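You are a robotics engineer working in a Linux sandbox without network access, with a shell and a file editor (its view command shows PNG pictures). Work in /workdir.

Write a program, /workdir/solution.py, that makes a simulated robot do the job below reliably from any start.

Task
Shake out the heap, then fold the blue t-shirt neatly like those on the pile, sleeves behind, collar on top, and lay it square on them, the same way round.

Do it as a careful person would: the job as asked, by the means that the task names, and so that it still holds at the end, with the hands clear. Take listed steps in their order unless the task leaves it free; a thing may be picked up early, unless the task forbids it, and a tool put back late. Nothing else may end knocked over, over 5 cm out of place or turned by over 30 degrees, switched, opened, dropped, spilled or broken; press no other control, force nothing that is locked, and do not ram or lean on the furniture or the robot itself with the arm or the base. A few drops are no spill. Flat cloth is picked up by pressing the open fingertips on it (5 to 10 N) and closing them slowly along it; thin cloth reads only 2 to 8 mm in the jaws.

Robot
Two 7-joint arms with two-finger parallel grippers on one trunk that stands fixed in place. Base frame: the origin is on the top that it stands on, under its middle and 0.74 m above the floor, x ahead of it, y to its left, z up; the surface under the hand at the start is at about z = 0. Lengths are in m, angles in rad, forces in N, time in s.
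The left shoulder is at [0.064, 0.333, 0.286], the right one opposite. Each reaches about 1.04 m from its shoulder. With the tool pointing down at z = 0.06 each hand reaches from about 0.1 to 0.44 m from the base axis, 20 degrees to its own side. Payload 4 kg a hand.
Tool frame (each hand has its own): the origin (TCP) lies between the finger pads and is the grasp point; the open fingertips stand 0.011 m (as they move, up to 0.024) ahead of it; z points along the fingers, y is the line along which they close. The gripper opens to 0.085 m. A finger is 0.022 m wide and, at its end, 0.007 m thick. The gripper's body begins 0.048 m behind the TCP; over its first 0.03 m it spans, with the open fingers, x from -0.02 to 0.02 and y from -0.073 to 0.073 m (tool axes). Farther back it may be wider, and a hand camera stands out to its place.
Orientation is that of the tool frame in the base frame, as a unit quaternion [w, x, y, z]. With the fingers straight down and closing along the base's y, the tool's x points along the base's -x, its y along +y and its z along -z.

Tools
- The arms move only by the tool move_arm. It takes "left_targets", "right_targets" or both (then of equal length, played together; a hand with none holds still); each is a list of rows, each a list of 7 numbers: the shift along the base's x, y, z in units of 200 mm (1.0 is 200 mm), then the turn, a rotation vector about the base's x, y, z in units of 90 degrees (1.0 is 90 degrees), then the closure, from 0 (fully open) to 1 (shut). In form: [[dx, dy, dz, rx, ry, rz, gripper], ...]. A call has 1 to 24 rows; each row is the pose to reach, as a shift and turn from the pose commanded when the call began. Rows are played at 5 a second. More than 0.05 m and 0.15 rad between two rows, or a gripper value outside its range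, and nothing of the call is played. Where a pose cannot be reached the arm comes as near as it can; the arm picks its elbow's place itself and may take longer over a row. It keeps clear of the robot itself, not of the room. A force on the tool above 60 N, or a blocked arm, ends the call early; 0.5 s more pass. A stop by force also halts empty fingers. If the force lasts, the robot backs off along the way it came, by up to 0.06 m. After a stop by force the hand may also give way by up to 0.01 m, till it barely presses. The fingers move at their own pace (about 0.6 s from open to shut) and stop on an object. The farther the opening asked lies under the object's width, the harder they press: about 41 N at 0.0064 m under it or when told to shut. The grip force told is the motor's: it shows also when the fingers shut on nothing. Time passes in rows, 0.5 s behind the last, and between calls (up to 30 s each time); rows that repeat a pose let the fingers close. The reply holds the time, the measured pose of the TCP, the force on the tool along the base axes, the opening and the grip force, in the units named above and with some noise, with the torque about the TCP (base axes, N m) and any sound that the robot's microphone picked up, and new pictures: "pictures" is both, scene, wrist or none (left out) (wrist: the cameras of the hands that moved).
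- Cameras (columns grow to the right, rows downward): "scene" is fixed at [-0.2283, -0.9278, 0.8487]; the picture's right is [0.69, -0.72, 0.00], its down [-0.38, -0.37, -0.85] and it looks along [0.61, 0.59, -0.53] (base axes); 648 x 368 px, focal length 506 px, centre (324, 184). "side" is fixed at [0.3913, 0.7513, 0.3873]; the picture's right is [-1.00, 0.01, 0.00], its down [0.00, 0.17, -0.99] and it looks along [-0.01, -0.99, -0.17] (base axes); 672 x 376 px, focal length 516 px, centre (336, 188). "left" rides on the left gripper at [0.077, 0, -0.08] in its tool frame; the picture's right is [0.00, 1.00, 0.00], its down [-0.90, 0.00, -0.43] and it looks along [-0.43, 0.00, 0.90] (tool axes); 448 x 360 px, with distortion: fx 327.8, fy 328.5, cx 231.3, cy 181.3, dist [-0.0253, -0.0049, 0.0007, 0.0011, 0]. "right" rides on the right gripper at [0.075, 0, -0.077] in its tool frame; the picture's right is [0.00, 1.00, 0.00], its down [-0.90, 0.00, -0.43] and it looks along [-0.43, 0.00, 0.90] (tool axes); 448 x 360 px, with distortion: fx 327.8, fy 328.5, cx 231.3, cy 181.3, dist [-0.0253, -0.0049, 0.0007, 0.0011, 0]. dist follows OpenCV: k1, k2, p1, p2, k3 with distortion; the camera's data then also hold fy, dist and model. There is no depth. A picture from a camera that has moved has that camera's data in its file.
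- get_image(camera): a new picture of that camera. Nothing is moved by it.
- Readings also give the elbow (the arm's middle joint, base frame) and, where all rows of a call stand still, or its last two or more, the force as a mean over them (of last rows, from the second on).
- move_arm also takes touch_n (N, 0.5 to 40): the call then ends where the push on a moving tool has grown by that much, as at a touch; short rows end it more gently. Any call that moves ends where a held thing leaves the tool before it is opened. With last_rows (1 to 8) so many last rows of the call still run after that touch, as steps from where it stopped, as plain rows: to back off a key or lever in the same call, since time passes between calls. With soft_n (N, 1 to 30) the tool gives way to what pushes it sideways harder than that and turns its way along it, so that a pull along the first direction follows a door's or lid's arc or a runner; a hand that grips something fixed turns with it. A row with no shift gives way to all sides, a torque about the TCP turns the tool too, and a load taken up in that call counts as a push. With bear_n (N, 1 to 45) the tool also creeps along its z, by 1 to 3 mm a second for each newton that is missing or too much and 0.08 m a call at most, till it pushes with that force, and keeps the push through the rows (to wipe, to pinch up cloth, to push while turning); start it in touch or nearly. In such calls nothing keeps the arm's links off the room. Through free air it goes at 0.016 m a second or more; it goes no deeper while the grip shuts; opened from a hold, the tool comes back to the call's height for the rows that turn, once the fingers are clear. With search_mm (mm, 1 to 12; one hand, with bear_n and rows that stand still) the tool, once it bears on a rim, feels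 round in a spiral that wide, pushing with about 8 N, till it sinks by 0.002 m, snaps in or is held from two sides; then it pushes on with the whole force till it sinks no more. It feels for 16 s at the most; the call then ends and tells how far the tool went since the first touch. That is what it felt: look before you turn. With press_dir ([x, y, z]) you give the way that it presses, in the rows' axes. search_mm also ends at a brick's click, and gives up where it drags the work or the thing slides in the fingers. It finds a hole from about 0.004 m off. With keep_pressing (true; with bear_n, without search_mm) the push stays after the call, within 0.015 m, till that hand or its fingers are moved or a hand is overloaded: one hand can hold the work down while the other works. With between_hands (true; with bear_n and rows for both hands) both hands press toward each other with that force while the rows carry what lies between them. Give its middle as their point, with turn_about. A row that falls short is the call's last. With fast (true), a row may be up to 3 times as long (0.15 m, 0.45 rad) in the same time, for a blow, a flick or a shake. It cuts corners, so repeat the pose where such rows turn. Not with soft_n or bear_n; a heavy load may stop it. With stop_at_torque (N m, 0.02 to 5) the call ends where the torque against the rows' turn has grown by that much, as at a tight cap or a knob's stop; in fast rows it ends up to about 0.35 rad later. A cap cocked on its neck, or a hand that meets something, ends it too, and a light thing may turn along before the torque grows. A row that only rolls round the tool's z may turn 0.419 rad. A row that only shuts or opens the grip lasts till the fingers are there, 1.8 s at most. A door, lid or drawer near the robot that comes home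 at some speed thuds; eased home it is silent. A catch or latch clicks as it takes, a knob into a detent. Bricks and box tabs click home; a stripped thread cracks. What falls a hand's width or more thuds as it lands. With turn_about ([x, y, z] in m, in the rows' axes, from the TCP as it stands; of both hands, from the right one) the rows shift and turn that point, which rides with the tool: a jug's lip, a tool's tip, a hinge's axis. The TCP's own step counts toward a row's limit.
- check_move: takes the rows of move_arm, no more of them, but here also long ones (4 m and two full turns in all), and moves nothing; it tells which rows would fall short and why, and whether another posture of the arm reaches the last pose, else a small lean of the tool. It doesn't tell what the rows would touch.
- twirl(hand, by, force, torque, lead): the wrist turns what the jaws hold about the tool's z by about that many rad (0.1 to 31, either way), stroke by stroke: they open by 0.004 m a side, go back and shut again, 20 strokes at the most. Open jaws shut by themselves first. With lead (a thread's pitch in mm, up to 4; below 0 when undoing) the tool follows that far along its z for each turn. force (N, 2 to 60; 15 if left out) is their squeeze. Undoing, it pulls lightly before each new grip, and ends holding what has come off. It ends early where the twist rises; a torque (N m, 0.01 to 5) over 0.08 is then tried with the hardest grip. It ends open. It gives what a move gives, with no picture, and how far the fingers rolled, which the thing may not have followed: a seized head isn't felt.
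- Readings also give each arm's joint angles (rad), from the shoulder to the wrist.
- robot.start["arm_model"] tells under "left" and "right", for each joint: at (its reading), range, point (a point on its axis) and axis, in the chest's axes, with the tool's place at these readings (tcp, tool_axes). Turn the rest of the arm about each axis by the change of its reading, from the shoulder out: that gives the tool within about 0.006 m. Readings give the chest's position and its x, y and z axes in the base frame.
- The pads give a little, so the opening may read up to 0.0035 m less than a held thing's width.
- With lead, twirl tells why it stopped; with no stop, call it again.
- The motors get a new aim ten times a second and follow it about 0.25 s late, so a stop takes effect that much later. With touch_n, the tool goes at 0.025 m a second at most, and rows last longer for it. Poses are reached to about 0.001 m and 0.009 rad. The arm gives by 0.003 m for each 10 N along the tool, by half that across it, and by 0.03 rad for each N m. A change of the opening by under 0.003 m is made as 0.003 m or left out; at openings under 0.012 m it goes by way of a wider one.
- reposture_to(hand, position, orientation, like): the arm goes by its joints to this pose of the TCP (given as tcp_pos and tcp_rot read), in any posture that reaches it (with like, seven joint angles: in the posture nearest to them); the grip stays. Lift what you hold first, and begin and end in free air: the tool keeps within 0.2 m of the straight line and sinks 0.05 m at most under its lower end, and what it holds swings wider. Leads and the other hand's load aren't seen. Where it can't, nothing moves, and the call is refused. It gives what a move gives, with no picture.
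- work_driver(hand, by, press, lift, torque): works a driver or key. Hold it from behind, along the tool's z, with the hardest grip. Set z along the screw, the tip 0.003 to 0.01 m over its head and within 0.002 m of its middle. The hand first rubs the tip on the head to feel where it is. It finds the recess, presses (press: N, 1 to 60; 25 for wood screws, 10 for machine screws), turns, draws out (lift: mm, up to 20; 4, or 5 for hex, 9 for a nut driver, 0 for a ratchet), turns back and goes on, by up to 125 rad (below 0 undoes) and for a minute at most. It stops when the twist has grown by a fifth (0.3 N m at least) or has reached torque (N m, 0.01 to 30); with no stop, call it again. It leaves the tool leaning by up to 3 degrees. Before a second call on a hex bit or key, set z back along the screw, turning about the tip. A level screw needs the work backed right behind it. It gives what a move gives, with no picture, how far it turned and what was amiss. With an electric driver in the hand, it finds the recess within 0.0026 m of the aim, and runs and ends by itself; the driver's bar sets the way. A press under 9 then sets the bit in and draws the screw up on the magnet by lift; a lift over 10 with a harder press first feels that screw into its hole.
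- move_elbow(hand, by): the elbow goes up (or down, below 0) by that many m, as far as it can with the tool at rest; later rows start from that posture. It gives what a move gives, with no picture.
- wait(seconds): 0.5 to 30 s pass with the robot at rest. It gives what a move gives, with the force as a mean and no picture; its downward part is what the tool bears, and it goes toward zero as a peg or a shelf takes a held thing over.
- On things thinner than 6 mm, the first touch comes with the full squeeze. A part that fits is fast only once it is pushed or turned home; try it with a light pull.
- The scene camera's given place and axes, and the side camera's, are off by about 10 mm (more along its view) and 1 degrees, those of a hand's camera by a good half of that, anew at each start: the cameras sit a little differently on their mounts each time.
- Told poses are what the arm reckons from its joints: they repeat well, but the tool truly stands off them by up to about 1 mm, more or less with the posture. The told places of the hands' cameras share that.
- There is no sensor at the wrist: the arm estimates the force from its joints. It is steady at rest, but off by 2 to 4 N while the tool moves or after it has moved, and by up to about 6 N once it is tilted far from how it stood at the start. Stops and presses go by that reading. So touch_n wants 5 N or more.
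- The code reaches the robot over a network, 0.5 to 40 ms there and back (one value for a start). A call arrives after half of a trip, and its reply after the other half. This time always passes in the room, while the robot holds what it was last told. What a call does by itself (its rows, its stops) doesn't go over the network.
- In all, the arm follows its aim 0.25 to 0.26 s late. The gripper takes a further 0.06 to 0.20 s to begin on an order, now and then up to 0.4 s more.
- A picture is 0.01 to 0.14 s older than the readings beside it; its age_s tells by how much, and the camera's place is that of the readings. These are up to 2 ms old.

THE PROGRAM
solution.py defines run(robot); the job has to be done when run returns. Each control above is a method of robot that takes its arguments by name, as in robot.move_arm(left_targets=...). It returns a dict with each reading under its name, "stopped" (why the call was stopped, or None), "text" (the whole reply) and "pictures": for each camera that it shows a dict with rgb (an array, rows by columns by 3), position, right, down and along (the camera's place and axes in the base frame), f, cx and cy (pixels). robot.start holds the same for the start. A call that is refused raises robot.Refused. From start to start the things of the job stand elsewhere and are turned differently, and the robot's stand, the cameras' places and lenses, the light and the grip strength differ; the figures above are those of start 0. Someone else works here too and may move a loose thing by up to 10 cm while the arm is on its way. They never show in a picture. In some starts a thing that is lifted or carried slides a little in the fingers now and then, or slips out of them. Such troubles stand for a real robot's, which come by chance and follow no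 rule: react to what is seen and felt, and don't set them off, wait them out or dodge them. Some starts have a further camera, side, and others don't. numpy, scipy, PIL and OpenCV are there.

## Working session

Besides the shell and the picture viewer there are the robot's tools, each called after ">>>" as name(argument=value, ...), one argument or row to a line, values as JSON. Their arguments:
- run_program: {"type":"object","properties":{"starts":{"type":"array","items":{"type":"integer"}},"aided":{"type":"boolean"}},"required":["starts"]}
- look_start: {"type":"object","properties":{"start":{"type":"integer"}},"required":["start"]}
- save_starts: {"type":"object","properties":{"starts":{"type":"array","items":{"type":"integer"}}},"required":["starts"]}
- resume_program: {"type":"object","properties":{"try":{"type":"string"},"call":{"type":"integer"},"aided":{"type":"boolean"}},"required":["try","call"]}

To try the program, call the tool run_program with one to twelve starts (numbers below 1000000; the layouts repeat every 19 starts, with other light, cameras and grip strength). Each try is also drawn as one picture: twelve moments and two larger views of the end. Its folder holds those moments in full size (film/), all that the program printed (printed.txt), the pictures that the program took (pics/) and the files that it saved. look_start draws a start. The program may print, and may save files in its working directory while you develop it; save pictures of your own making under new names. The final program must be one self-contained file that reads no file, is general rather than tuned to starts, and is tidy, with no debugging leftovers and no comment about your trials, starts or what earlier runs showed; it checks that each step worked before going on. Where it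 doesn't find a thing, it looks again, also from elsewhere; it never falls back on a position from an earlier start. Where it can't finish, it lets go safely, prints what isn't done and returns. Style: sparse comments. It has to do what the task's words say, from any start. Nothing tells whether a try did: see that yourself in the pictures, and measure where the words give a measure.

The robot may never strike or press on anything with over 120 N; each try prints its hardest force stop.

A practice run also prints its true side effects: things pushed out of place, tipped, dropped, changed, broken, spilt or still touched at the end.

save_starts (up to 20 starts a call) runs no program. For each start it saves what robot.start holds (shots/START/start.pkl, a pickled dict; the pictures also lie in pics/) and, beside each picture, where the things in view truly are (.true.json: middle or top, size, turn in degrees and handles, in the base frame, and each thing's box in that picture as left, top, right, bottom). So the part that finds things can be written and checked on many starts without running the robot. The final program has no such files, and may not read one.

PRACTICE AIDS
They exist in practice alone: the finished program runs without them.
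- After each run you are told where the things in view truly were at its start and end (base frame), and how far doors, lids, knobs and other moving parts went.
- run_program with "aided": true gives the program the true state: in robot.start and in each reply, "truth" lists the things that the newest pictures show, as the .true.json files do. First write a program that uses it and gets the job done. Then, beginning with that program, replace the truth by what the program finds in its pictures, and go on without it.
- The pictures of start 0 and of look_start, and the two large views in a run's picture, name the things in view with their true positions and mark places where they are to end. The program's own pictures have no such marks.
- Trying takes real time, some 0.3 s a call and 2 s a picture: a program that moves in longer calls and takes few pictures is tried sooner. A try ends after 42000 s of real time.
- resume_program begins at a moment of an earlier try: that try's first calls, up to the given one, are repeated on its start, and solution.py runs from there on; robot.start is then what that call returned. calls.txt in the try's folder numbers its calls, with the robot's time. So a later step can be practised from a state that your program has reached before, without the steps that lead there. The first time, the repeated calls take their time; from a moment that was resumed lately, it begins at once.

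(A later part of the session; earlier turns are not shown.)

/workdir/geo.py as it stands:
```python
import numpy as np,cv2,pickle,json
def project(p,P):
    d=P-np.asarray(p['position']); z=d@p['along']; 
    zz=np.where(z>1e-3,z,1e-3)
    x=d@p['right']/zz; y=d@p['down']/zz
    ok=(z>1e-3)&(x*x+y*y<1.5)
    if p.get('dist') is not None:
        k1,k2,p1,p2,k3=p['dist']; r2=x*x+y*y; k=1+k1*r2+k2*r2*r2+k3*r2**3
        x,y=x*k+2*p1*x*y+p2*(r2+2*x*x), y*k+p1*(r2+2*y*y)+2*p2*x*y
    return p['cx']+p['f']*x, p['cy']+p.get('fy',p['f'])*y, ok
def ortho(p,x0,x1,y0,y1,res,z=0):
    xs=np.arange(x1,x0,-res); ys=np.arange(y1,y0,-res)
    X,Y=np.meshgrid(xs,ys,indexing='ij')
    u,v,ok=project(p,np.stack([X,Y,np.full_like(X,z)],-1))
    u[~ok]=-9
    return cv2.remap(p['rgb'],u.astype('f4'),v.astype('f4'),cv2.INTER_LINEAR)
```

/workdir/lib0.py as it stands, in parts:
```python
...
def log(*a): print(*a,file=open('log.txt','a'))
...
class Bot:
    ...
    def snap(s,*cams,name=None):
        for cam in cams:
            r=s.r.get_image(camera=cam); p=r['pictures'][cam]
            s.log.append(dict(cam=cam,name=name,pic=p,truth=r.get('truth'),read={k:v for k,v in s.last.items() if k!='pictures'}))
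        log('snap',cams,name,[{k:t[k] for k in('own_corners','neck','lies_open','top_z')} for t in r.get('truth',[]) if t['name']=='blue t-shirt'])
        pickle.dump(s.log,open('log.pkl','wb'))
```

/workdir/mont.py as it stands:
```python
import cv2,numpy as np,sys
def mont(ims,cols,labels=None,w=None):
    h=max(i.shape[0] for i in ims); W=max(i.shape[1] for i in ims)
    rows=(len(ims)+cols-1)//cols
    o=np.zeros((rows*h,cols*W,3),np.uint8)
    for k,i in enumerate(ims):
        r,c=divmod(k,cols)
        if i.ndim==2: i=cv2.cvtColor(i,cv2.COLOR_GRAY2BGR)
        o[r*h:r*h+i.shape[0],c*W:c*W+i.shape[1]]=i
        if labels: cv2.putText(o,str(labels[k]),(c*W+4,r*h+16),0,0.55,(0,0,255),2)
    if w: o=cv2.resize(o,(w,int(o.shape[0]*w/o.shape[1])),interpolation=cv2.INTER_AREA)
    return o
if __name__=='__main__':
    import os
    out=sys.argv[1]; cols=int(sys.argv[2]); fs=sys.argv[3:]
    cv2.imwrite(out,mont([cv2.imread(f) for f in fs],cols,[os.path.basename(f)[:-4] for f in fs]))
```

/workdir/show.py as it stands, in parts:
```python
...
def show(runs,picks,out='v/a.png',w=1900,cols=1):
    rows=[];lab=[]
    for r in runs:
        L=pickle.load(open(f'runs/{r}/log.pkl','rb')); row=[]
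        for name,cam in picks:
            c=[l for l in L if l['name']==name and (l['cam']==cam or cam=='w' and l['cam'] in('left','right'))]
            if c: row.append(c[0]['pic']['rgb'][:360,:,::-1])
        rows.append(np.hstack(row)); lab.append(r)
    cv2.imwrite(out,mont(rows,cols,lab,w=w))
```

View /workdir/v/a.png

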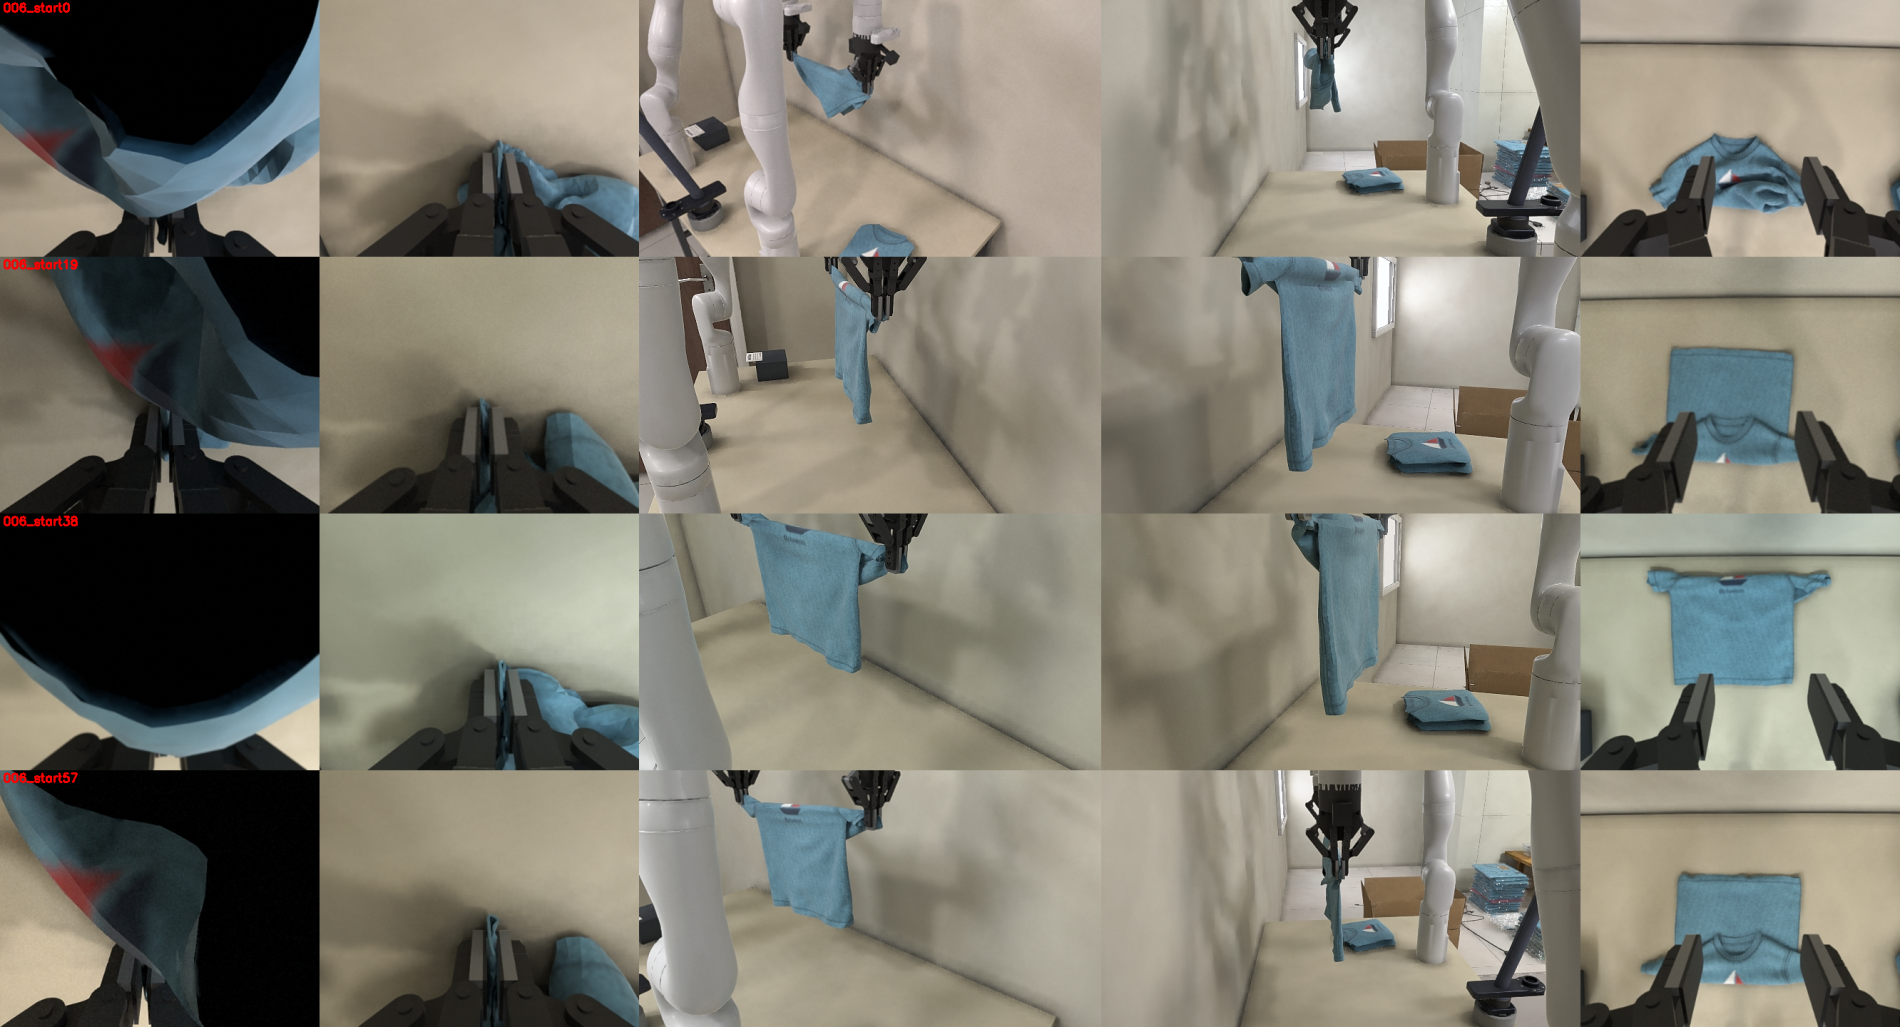

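View /workdir/v/b.png

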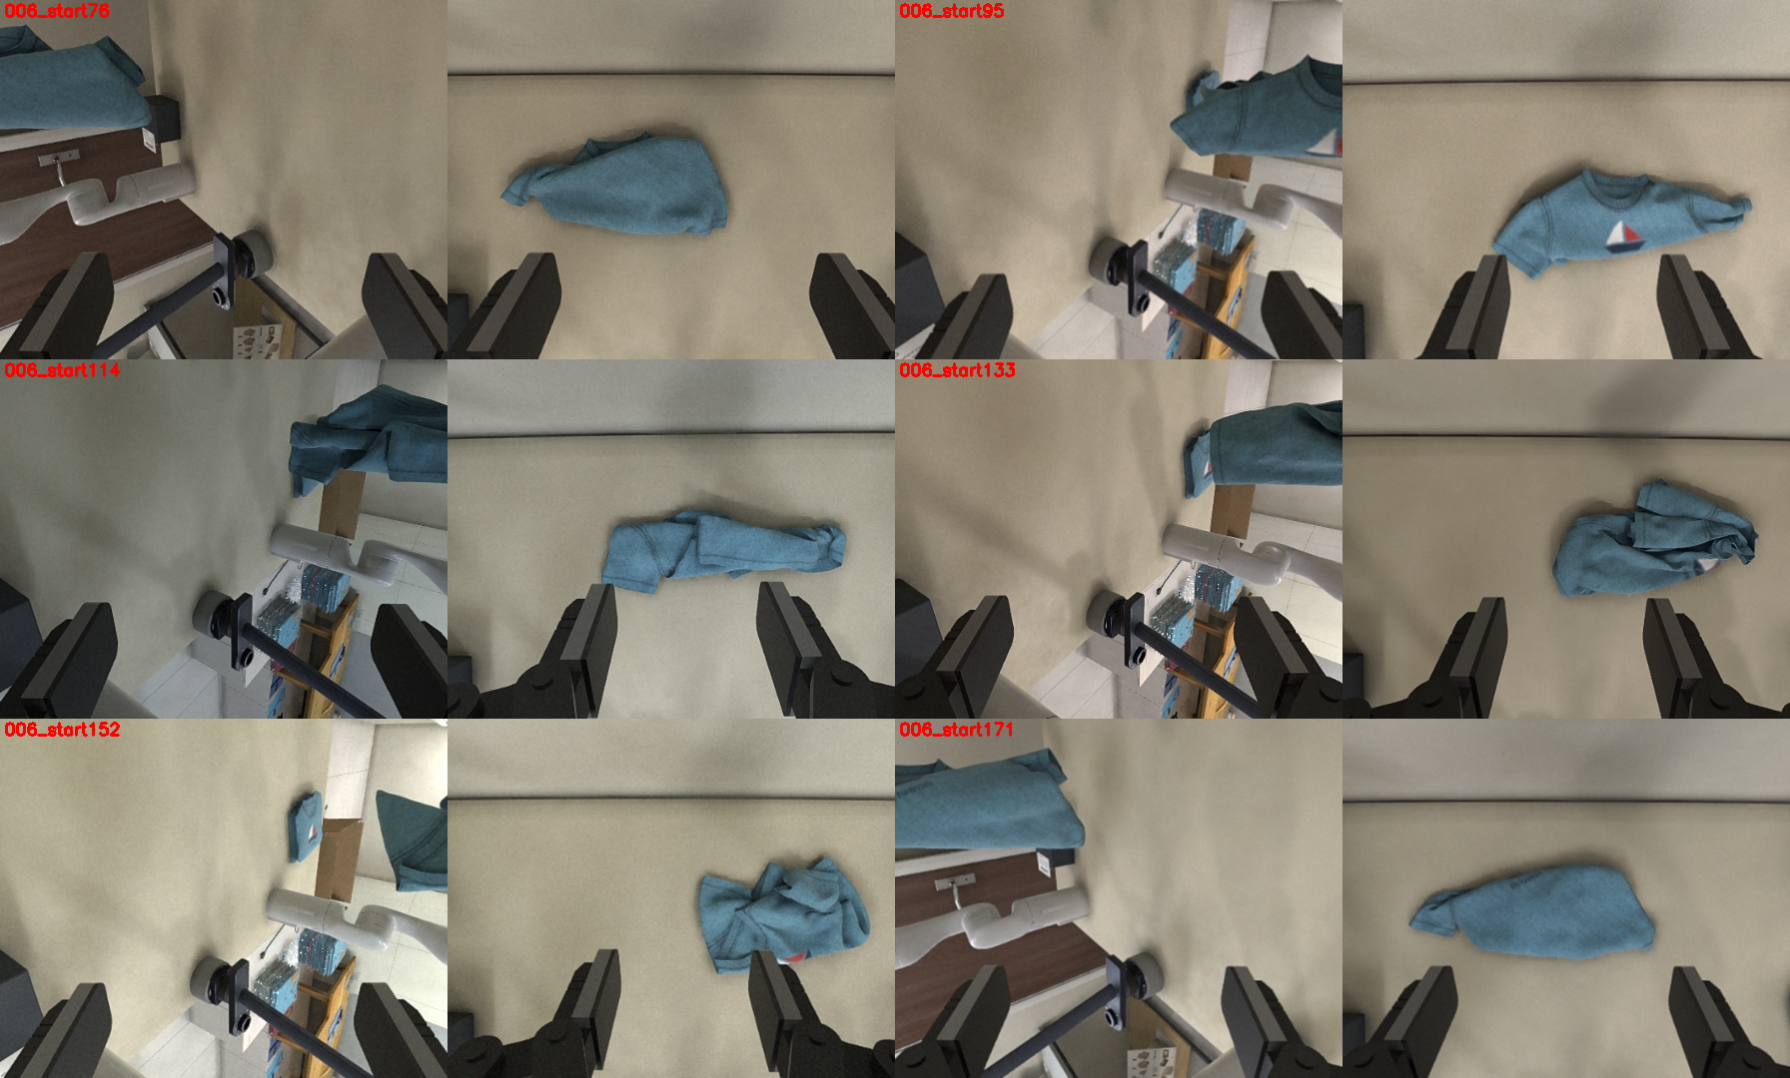

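```bash
cd /workdir; cat > t1.py <<'E'
from geo import *
from mont import *
ims=[]
def grid(o,x1,y1,res,st=.05):
    for x in np.arange(np.floor(x1/st)*st,x1-o.shape[0]*res,-st):
        r=int((x1-x)/res); cv2.line(o,(0,r),(o.shape[1],r),(0,200,0),1); cv2.putText(o,'%.2f'%x,(0,r),0,.4,(0,0,0),1)
    for y in np.arange(np.floor(y1/st)*st,y1-o.shape[1]*res,-st):
        c=int((y1-y)/res); cv2.line(o,(c,0),(c,o.shape[0]),(0,200,0),1); cv2.putText(o,'%.2f'%y,(c,10),0,.4,(0,0,0),1)
for r,x1 in (('006_start19',.6),('006_start38',.66),('006_start95',.58)):
    L=pickle.load(open(f'runs/{r}/log.pkl','rb')); l=[l for l in L if l['name']=='survey'][0]
    p=l['pic']; o=ortho(p,x1-.38,x1,-0.3,.3,0.0007,0.005)[...,::-1].copy()
    t=[t for t in l['truth'] if t['name']=='blue t-shirt'][0]; grid(o,x1,.3,.0007)
    for n,P in zip(['h0','h1','s0','s1','neck'],t['own_corners']+[t['neck']]):
        c=(int((.3-P[1])/.0007),int((x1-P[0])/.0007)); cv2.circle(o,c,4,(0,0,255),1)
    ims.append(o)
L=pickle.load(open('runs/004_start0/log.pkl','rb'))
o=ortho(L[1]['pic'],.07,.45,-.8,-.2,.0007,.04)[...,::-1].copy(); grid(o,.45,-.2,.0007)
a=np.radians(-77); c=np.array([.261,-.486]); e=np.array([np.cos(a),np.sin(a)]); f=np.array([-e[1],e[0]])
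P=np.array([c+i*.09*e+j*.0995*f for i,j in((1,1),(1,-1),(-1,-1),(-1,1))])
cv2.polylines(o,[np.c_[(-.2-P[:,1])/.0007,(.45-P[:,0])/.0007].astype(np.int32)],True,(0,0,255),1)
ims.append(o)
cv2.imwrite('v/a.png',mont(ims,2))
E
python3 t1.py
```

```text
(no output)
```

View /workdir/v/a.png

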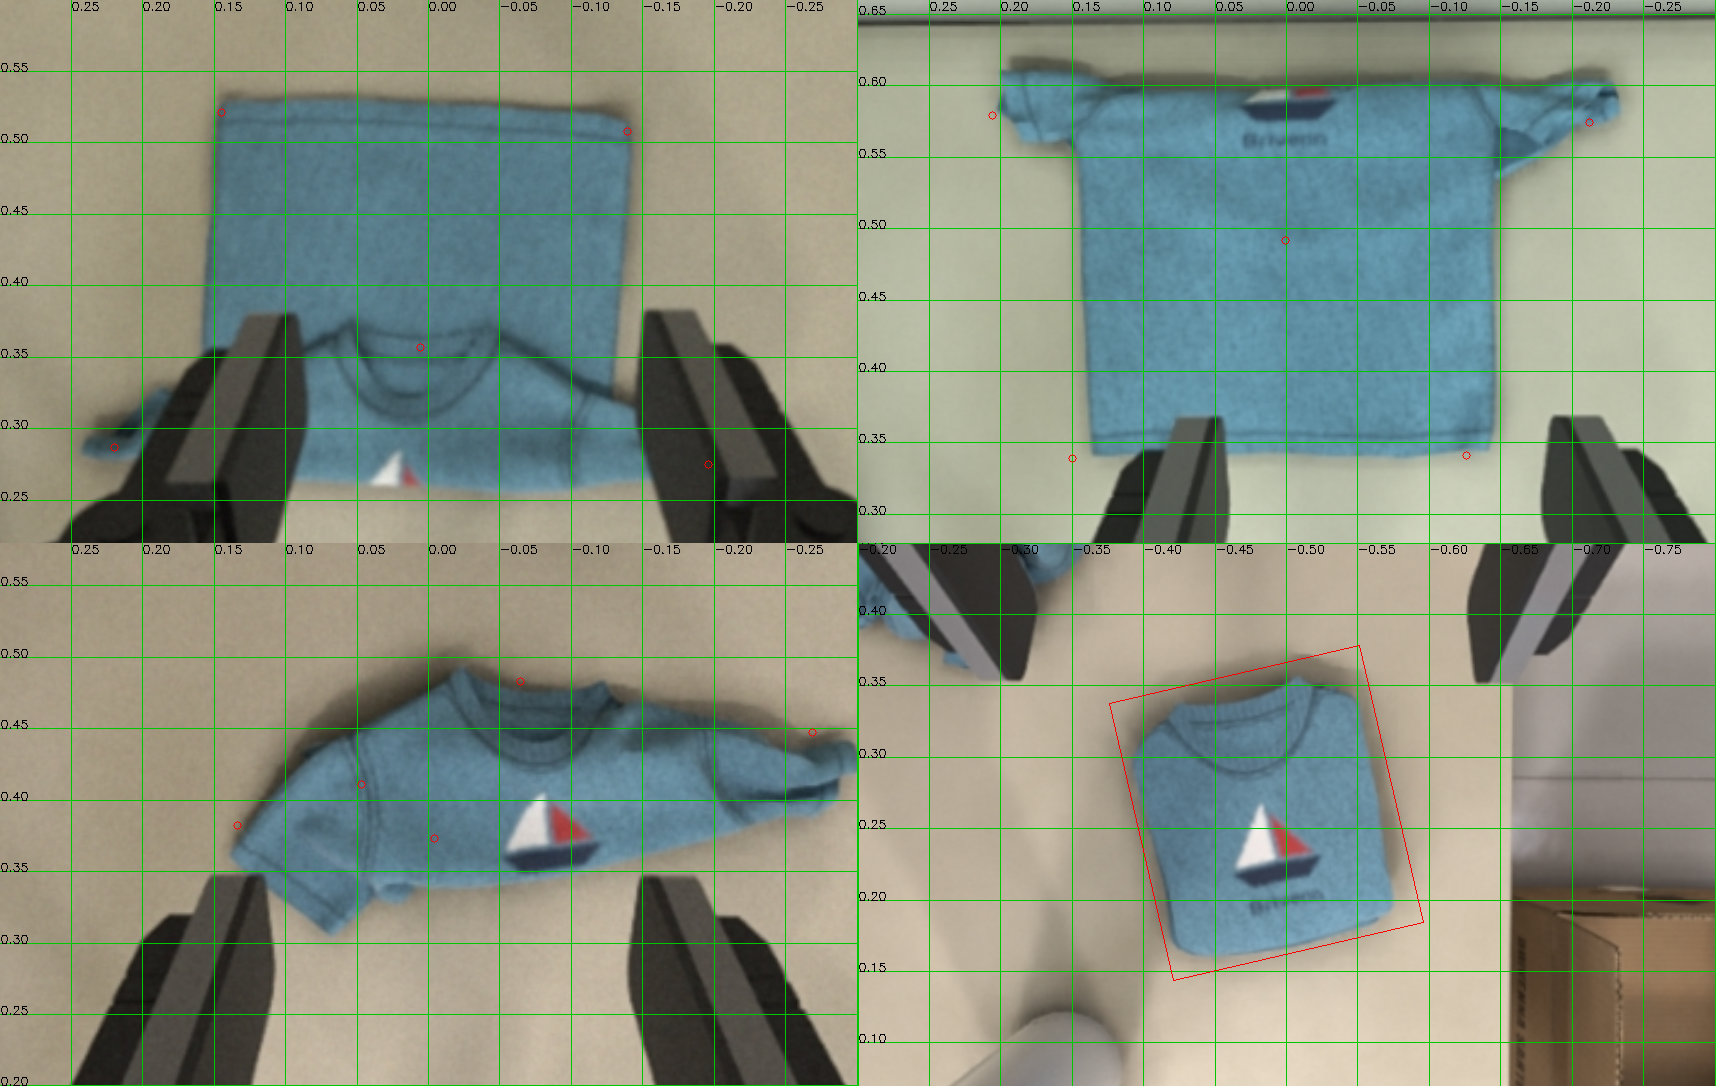

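```bash
cd /workdir; cat > t1.py <<'E'
from geo import *
from mont import *
def plane(p,o,a,b,na,nb,res,st):
    A,B=np.meshgrid(np.arange(na)*res,np.arange(nb)*res)
    u,v,ok=project(p,np.array(o)+A[...,None]*np.array(a)+B[...,None]*np.array(b)); u[~ok]=-9
    im=cv2.remap(p['rgb'],u.astype('f4'),v.astype('f4'),cv2.INTER_LINEAR)[...,::-1].copy()
    k=int(round(st/res)); im[::k]=im[::k]//2+[0,100,0]; im[:,::k]=im[:,::k]//2+[0,100,0]
    return im
S=lambda i:pickle.load(open(f'shots/{i}/start.pkl','rb'))
ims=[plane(S(i)['pictures'][c],[-.4,0,.9],[1,0,0],[0,0,-1],300,475,.002,.1) for i,c in((0,'side'),(15,'side'),(13,'side'))]
s=S(6); ims.append(plane(s['pictures']['side'],[-.05,.3,.9],[0,-1,0],[0,0,-1],300,475,.002,.1))
for i,c,h in((12,'side','right'),(0,'side','right')):
    s=S(i); t=np.array(s[h+'_tcp_pos']); ims.append(plane(s['pictures'][c],t+[-.15,0,.4],[1,0,0],[0,0,-1],300,475,.001,.05))
cv2.imwrite('v/a.png',mont(ims,6))
p=S(6)['pictures']['scene']
for u,v in((368,130),(352,180),(344,270)):
    d=p['along']+(u-p['cx'])/p['f']*p['right']+(v-p['cy'])/p['f']*p['down']
    print([(p['position']+d*(z-p['position'][2])/d[2]).round(2) for z in(.1,.5,.7,.8,.9)])
for r in('006_start19','006_start95','006_start38'):
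    for l in pickle.load(open(f'runs/{r}/log.pkl','rb'))[::3]: print(l['read']['left_joint angles'],l['read']['right_joint angles'])
E
python3 t1.py
```

```text
[array([ 0.56, -0.07,  0.1 ]), array([ 0.19, -0.04,  0.5 ]), array([-0.  , -0.03,  0.7 ]), array([-0.09, -0.02,  0.8 ]), array([-0.19, -0.02,  0.9 ])]
[array([ 0.31, -0.01,  0.1 ]), array([ 0. , -0. ,  0.5]), array([-0.15,  0.  ,  0.7 ]), array([-0.22,  0.  ,  0.8 ]), array([-0.3 ,  0.01,  0.9 ])]
[array([-0.06,  0.  ,  0.1 ]), array([-0.26,  0.01,  0.5 ]), array([-0.36,  0.01,  0.7 ]), array([-0.41,  0.01,  0.8 ]), array([-0.46,  0.01,  0.9 ])]
[1.093, 1.079, 0.504, 1.077, -0.501, 1.094, 0.593] [0.216, 0.759, 0.379, 1.826, -0.445, 0.641, -1.138]
[1.079, 0.428, 0.583, 0.965, -0.236, 1.806, 0.887] [0.572, 0.063, 0.538, 1.407, -0.033, 1.682, -1.695]
[1.012, 0.311, 0.564, 1.093, -0.166, 1.785, 1.066] [0.408, 0.068, 0.574, 1.374, -0.035, 1.712, -1.419]
[0.667, -0.407, 0.798, 1.913, 0.284, 1.525, 0.6] [1.194, 0.136, 0.318, 1.349, 0.293, 1.386, -0.899]
[-0.082, -0.019, 0.339, 1.904, 0.005, 1.255, 1.988] [0.312, 0.771, 0.508, 1.848, -0.578, 0.674, -1.033]
[-0.471, 0.464, 0.438, 1.548, -0.749, 1.974, 0.948] [0.852, -0.03, 0.131, 1.134, 0.007, 1.511, -1.244]
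[-0.007, -0.25, 0.414, 1.915, 0.098, 1.454, 0.918] [0.859, 0.25, -0.087, 1.206, 0.377, 1.431, -0.948]
[1.086, 1.058, 0.408, 1.098, -0.408, 1.056, 0.515] [0.25, 0.757, 0.41, 1.838, -0.473, 0.649, -1.126]
[1.0, 0.408, 0.433, 0.965, -0.175, 1.794, 0.841] [0.609, 0.063, 0.576, 1.408, -0.033, 1.684, -1.689]
[0.923, 0.314, 0.394, 1.07, -0.12, 1.778, 0.997] [0.459, 0.066, 0.595, 1.372, -0.037, 1.714, -1.44]
[0.52, -0.353, 0.73, 1.918, 0.234, 1.496, 0.682] [0.874, 0.143, -0.072, 1.337, 0.361, 1.407, -0.955]
```

View /workdir/v/a.png

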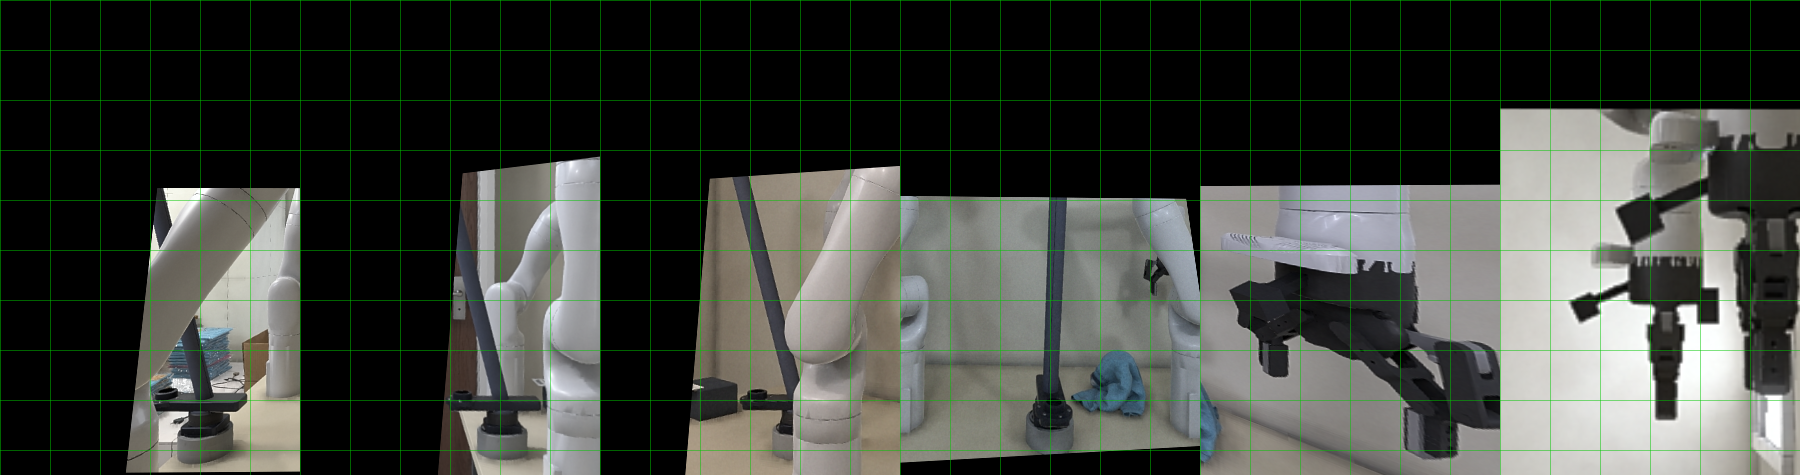

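```bash
cd /workdir; mkdir -p src; cat > src/00_head.py <<'E'
"""Shake out a heaped t-shirt, fold it and lay it on the pile."""
import itertools
from dataclasses import dataclass, replace

import cv2
import numpy as np
from scipy import ndimage, optimize
from scipy.spatial.transform import Rotation

HANDS = ('left', 'right')
DEG = np.pi / 180


class GiveUp(Exception):
    """The job cannot be finished."""


class Blocked(Exception):
    """A move cannot be planned, or was stopped on its way."""


def other(hand):
    return HANDS[1 - HANDS.index(hand)]


def unit(angle):
    return np.stack([np.cos(angle), np.sin(angle)], -1)


def across(v):
    return np.stack([-v[..., 1], v[..., 0]], -1)


def bearing(v):
    return np.arctan2(v[..., 1], v[..., 0])


def wrap(angle):
    return (angle + np.pi) % (2 * np.pi) - np.pi


def length(v):
    return np.linalg.norm(v, axis=-1)


def direction(v):
    return v / np.maximum(length(v), 1e-9)[..., None]


def dot(a, b):
    return (a * b).sum(-1)


def at_height(xy, z):
    xy = np.asarray(xy, float)
    return np.concatenate([xy, np.broadcast_to(z, xy.shape[:-1])[..., None]], -1)

E
cat > src/10_view.py <<'E'

# ---------------------------------------------------------------- pictures

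class Grid:
    """A raster over the table: columns along x, rows along y."""

    def __init__(self, low, high, cell):
        self.low, self.cell = np.asarray(low, float), cell
        self.shape = tuple(np.ceil((np.asarray(high) - low) / cell).astype(int)[::-1])
        rows, columns = np.indices(self.shape)
        self.xy = self.low + cell * np.stack([columns, rows], -1)

    @classmethod
    def around(cls, centre, radius, cell):
        return cls(np.asarray(centre) - radius, np.asarray(centre) + radius, cell)

    def pixel(self, xy):
        return (np.asarray(xy) - self.low) / self.cell

    def place(self, pixel):
        return self.low + self.cell * np.asarray(pixel, float)

    def read(self, image, xy, outside=0.0):
        pixel = self.pixel(xy)
        flat = pixel.reshape(-1, 2).T[::-1]
        values = ndimage.map_coordinates(image, flat, output=float, order=1, cval=outside)
        return values.reshape(pixel.shape[:-1])

    def fill(self, *polygons):
        image = np.zeros(self.shape, np.uint8)
        for polygon in polygons:
            cv2.fillPoly(image, [np.round(self.pixel(polygon) * 8).astype(np.int32)], 1, shift=3)
        return image > 0

    def distance(self, mask):
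        """Signed distance to the mask in metres, negative inside it."""
        outer, inner = (cv2.distanceTransform(m.astype(np.uint8), cv2.DIST_L2, 5) for m in (~mask, mask))
        return np.clip((outer - inner + np.where(mask, 0.5, -0.5)) * self.cell, -1, 1)


class View:
    """A picture with its camera."""

    def __init__(self, picture):
        self.rgb = np.asarray(picture['rgb'])
        self.told = (np.array(picture['position'], float),
                     np.array([picture[k] for k in ('right', 'down', 'along')], float))
        self.position, self.axes = self.told
        self.focal = np.array([picture['f'], picture.get('fy', picture['f'])])
        self.centre = np.array([picture['cx'], picture['cy']])
        self.dist = np.array(picture.get('dist', np.zeros(5)), float)
        self.clear = np.ones(self.rgb.shape[:2], np.uint8)

    def correct(self, mount):
        """Apply a shift and turn of the camera on its mount."""
        position, axes = self.told
        self.position = position + mount[:3] @ axes
        self.axes = Rotation.from_rotvec(mount[3:6]).as_matrix() @ axes
        return self

    def project(self, points):
        local = (points - self.position) @ self.axes.T
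        depth = np.maximum(local[..., 2], 1e-3)
        x, y = np.clip(local[..., 0] / depth, -1.5, 1.5), np.clip(local[..., 1] / depth, -1.5, 1.5)
        k1, k2, p1, p2, k3 = self.dist
        r2 = x * x + y * y
        scale = 1 + r2 * (k1 + r2 * (k2 + r2 * k3))
        bent = np.stack([x * scale + 2 * p1 * x * y + p2 * (r2 + 2 * x * x),
                         y * scale + p1 * (r2 + 2 * y * y) + 2 * p2 * x * y], -1)
        return np.where(local[..., 2:] > 0.01, bent * self.focal + self.centre, -1e3)

    def rays(self, pixels):
        flat = ((np.asarray(pixels, float) - self.centre) / self.focal).reshape(-1, 1, 2)
        ideal = cv2.undistortPoints(flat, np.eye(3), self.dist).reshape(np.shape(pixels))
        return direction(at_height(ideal, 1.0) @ self.axes)

    def hide_fingers(self):
        """Mask the dark fingers that reach in from the lower edge."""
        rgb = cv2.GaussianBlur(self.rgb, (0, 0), 1).astype(float)
        level = np.percentile(rgb.max(-1), 75)
        dark = (rgb.max(-1) < 0.5 * level) & (rgb[..., 2] - rgb[..., 0] < 0.25 * rgb[..., 2] + 3)
        height, width = dark.shape
        dark[:int(0.55 * height)] = False
        for half in (slice(0, width // 2), slice(width // 2, width)):
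            labels, _ = ndimage.label(cv2.morphologyEx(dark[:, half].astype(np.uint8), cv2.MORPH_OPEN,
                                                       np.ones((5, 5))))
            finger = np.isin(labels, labels[-1][labels[-1] > 0])
            if finger.any():
                hull = cv2.convexHull(np.argwhere(finger)[:, ::-1] + [half.start, 0])
                cv2.fillPoly(self.clear, [hull], 0)
        self.clear = cv2.erode(self.clear, np.ones((13, 13)))
        return self

    def hide_spheres(self, centres, radii):
        depths = (centres - self.position) @ self.axes[2]
        for pixel, depth, radius in zip(self.project(centres), depths, radii):
            if depth > radius:
                size = self.focal[0] * radius / depth * np.hypot(1, length((pixel - self.centre) / self.focal))
                cv2.circle(self.clear, tuple(pixel.astype(int)), int(size) + 2, 0, -1)
        return self

    def from_above(self, grid, z=0.0):
        """The picture laid on the plane at height z, and where it is valid."""
        pixels = self.project(at_height(grid.xy, z)).astype(np.float32)
        image = cv2.remap(self.rgb, pixels, None, cv2.INTER_CUBIC, borderMode=cv2.BORDER_REPLICATE)
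        return image.astype(np.float32), cv2.remap(self.clear, pixels, None, cv2.INTER_NEAREST) > 0


def blueness(rgb):
    return (0.5 * (rgb[..., 1] + rgb[..., 2]) - rgb[..., 0]) / (rgb.max(-1) + 12.0)


def find_wall(views, bases):
    """The wall as (normal, offset): the longest dark line in the table's plane."""
    grid = Grid((-0.5, -1.0), (1.1, 1.0), 0.003)
    angles = np.arange(0, 360, 0.5) * DEG
    votes = np.zeros((len(angles), 400))
    for view in views:
        image, valid = view.from_above(grid)
        shade = np.log(image.mean(-1) + 5)
        depth = cv2.morphologyEx(cv2.GaussianBlur(shade, (0, 0), 0.7), cv2.MORPH_BLACKHAT, np.ones((7, 7)))
        usable = cv2.erode((valid & (blueness(image) < 0.15)).astype(np.uint8), np.ones((7, 7))) > 0
        line = usable & (depth > 0.06)
        weights, points = np.minimum(depth[line], 0.3), grid.xy[line]
        for k, normal in enumerate(unit(angles)):
            bins = np.clip(np.round(points @ normal / grid.cell).astype(int), 0, 399)
            votes[k] += np.bincount(bins, weights, 400)
    votes[:, -1] = 0
    votes = ndimage.gaussian_filter1d(votes, 2, axis=1)
    offsets = np.arange(400) * grid.cell
    votes[offsets < (unit(angles) @ bases.T).max(1, keepdims=True) + 0.06] = 0
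    k, j = np.unravel_index(votes.argmax(), votes.shape)
    return (unit(angles[k]), offsets[j]) if votes[k, j] > 5 else None

E
cat > t3.py <<'E'
import pickle,glob,time,json
exec(open('src/00_head.py').read()+open('src/10_view.py').read())
from mont import mont
ims=[];W={}
for i in list(range(19))+[19,20,25,38,44,1000,1001,50006,999999]:
    s=pickle.load(open(f'shots/{i}/start.pkl','rb'))
    vs=[View(s['pictures'][c]).hide_fingers() for c in HANDS]
    t=time.time(); B=np.array([[.06,.33],[.06,-.33]])
    w=find_wall(vs,B); w1=[find_wall([v],B) for v in vs]
    print(i,i%19,*['%.1f %.3f |'%(bearing(x[0])/DEG,x[1]) if x else None for x in [w]+w1],'%.1f'%(time.time()-t))
    if i<19: W[i]=w
    if i<8: ims+=[(v.rgb*(.5+.5*v.clear[...,None])).astype('u1')[::2,::2,::-1] for v in vs]
pickle.dump(W,open('walls.pkl','wb'))
cv2.imwrite('v/a.png',mont(ims,8))
E
python3 t3.py
```

```text
0 0 179.5 0.003 | 179.5 0.003 | 179.5 0.003 | 0.4
1 1 179.5 0.003 | 179.5 0.003 | 179.5 0.003 | 0.3
2 2 179.5 0.003 | 179.5 0.003 | 179.5 0.003 | 0.3
3 3 179.5 0.003 | 179.5 0.003 | 179.5 0.003 | 0.3
4 4 179.5 0.003 | 179.5 0.003 | 179.5 0.003 | 0.3
5 5 179.5 0.003 | 179.5 0.003 | 179.5 0.003 | 0.3
6 6 179.5 0.003 | 179.5 0.003 | 179.5 0.003 | 0.3
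7 7 179.5 0.003 | 179.5 0.003 | 179.5 0.003 | 0.3
8 8 179.5 0.003 | 179.5 0.003 | 179.5 0.003 | 0.3
9 9 179.5 0.003 | 179.5 0.003 | 179.5 0.003 | 0.3
10 10 179.5 0.003 | 179.5 0.003 | 179.5 0.003 | 0.3
11 11 179.5 0.003 | 179.5 0.003 | 179.5 0.003 | 0.3
12 12 179.5 0.003 | 179.5 0.003 | 179.5 0.003 | 0.3
13 13 179.5 0.003 | 179.5 0.003 | 179.5 0.003 | 0.3
14 14 179.5 0.003 | 179.5 0.003 | 179.5 0.003 | 0.3
15 15 179.5 0.003 | 179.5 0.003 | 179.5 0.003 | 0.3
16 16 179.5 0.003 | 179.5 0.003 | 179.5 0.003 | 0.3
17 17 179.5 0.003 | 179.5 0.003 | 179.5 0.003 | 0.3
18 18 179.5 0.003 | 179.5 0.003 | 179.5 0.003 | 0.3
19 0 179.5 0.003 | 179.5 0.003 | 179.5 0.003 | 0.3
20 1 179.5 0.003 | 179.5 0.003 | 179.5 0.003 | 0.3
25 6 179.5 0.003 | 179.5 0.003 | 179.5 0.003 | 0.3
38 0 179.5 0.003 | 179.5 0.003 | 179.5 0.003 | 0.3
44 6 179.5 0.003 | 179.5 0.003 | 179.5 0.003 | 0.3
1000 12 179.5 0.003 | 179.5 0.003 | 179.5 0.003 | 0.3
1001 13 179.5 0.003 | 179.5 0.003 | 179.5 0.003 | 0.3
50006 17 179.5 0.003 | 179.5 0.003 | 179.5 0.003 | 0.3
999999 10 179.5 0.003 | 179.5 0.003 | 179.5 0.003 | 0.3
```

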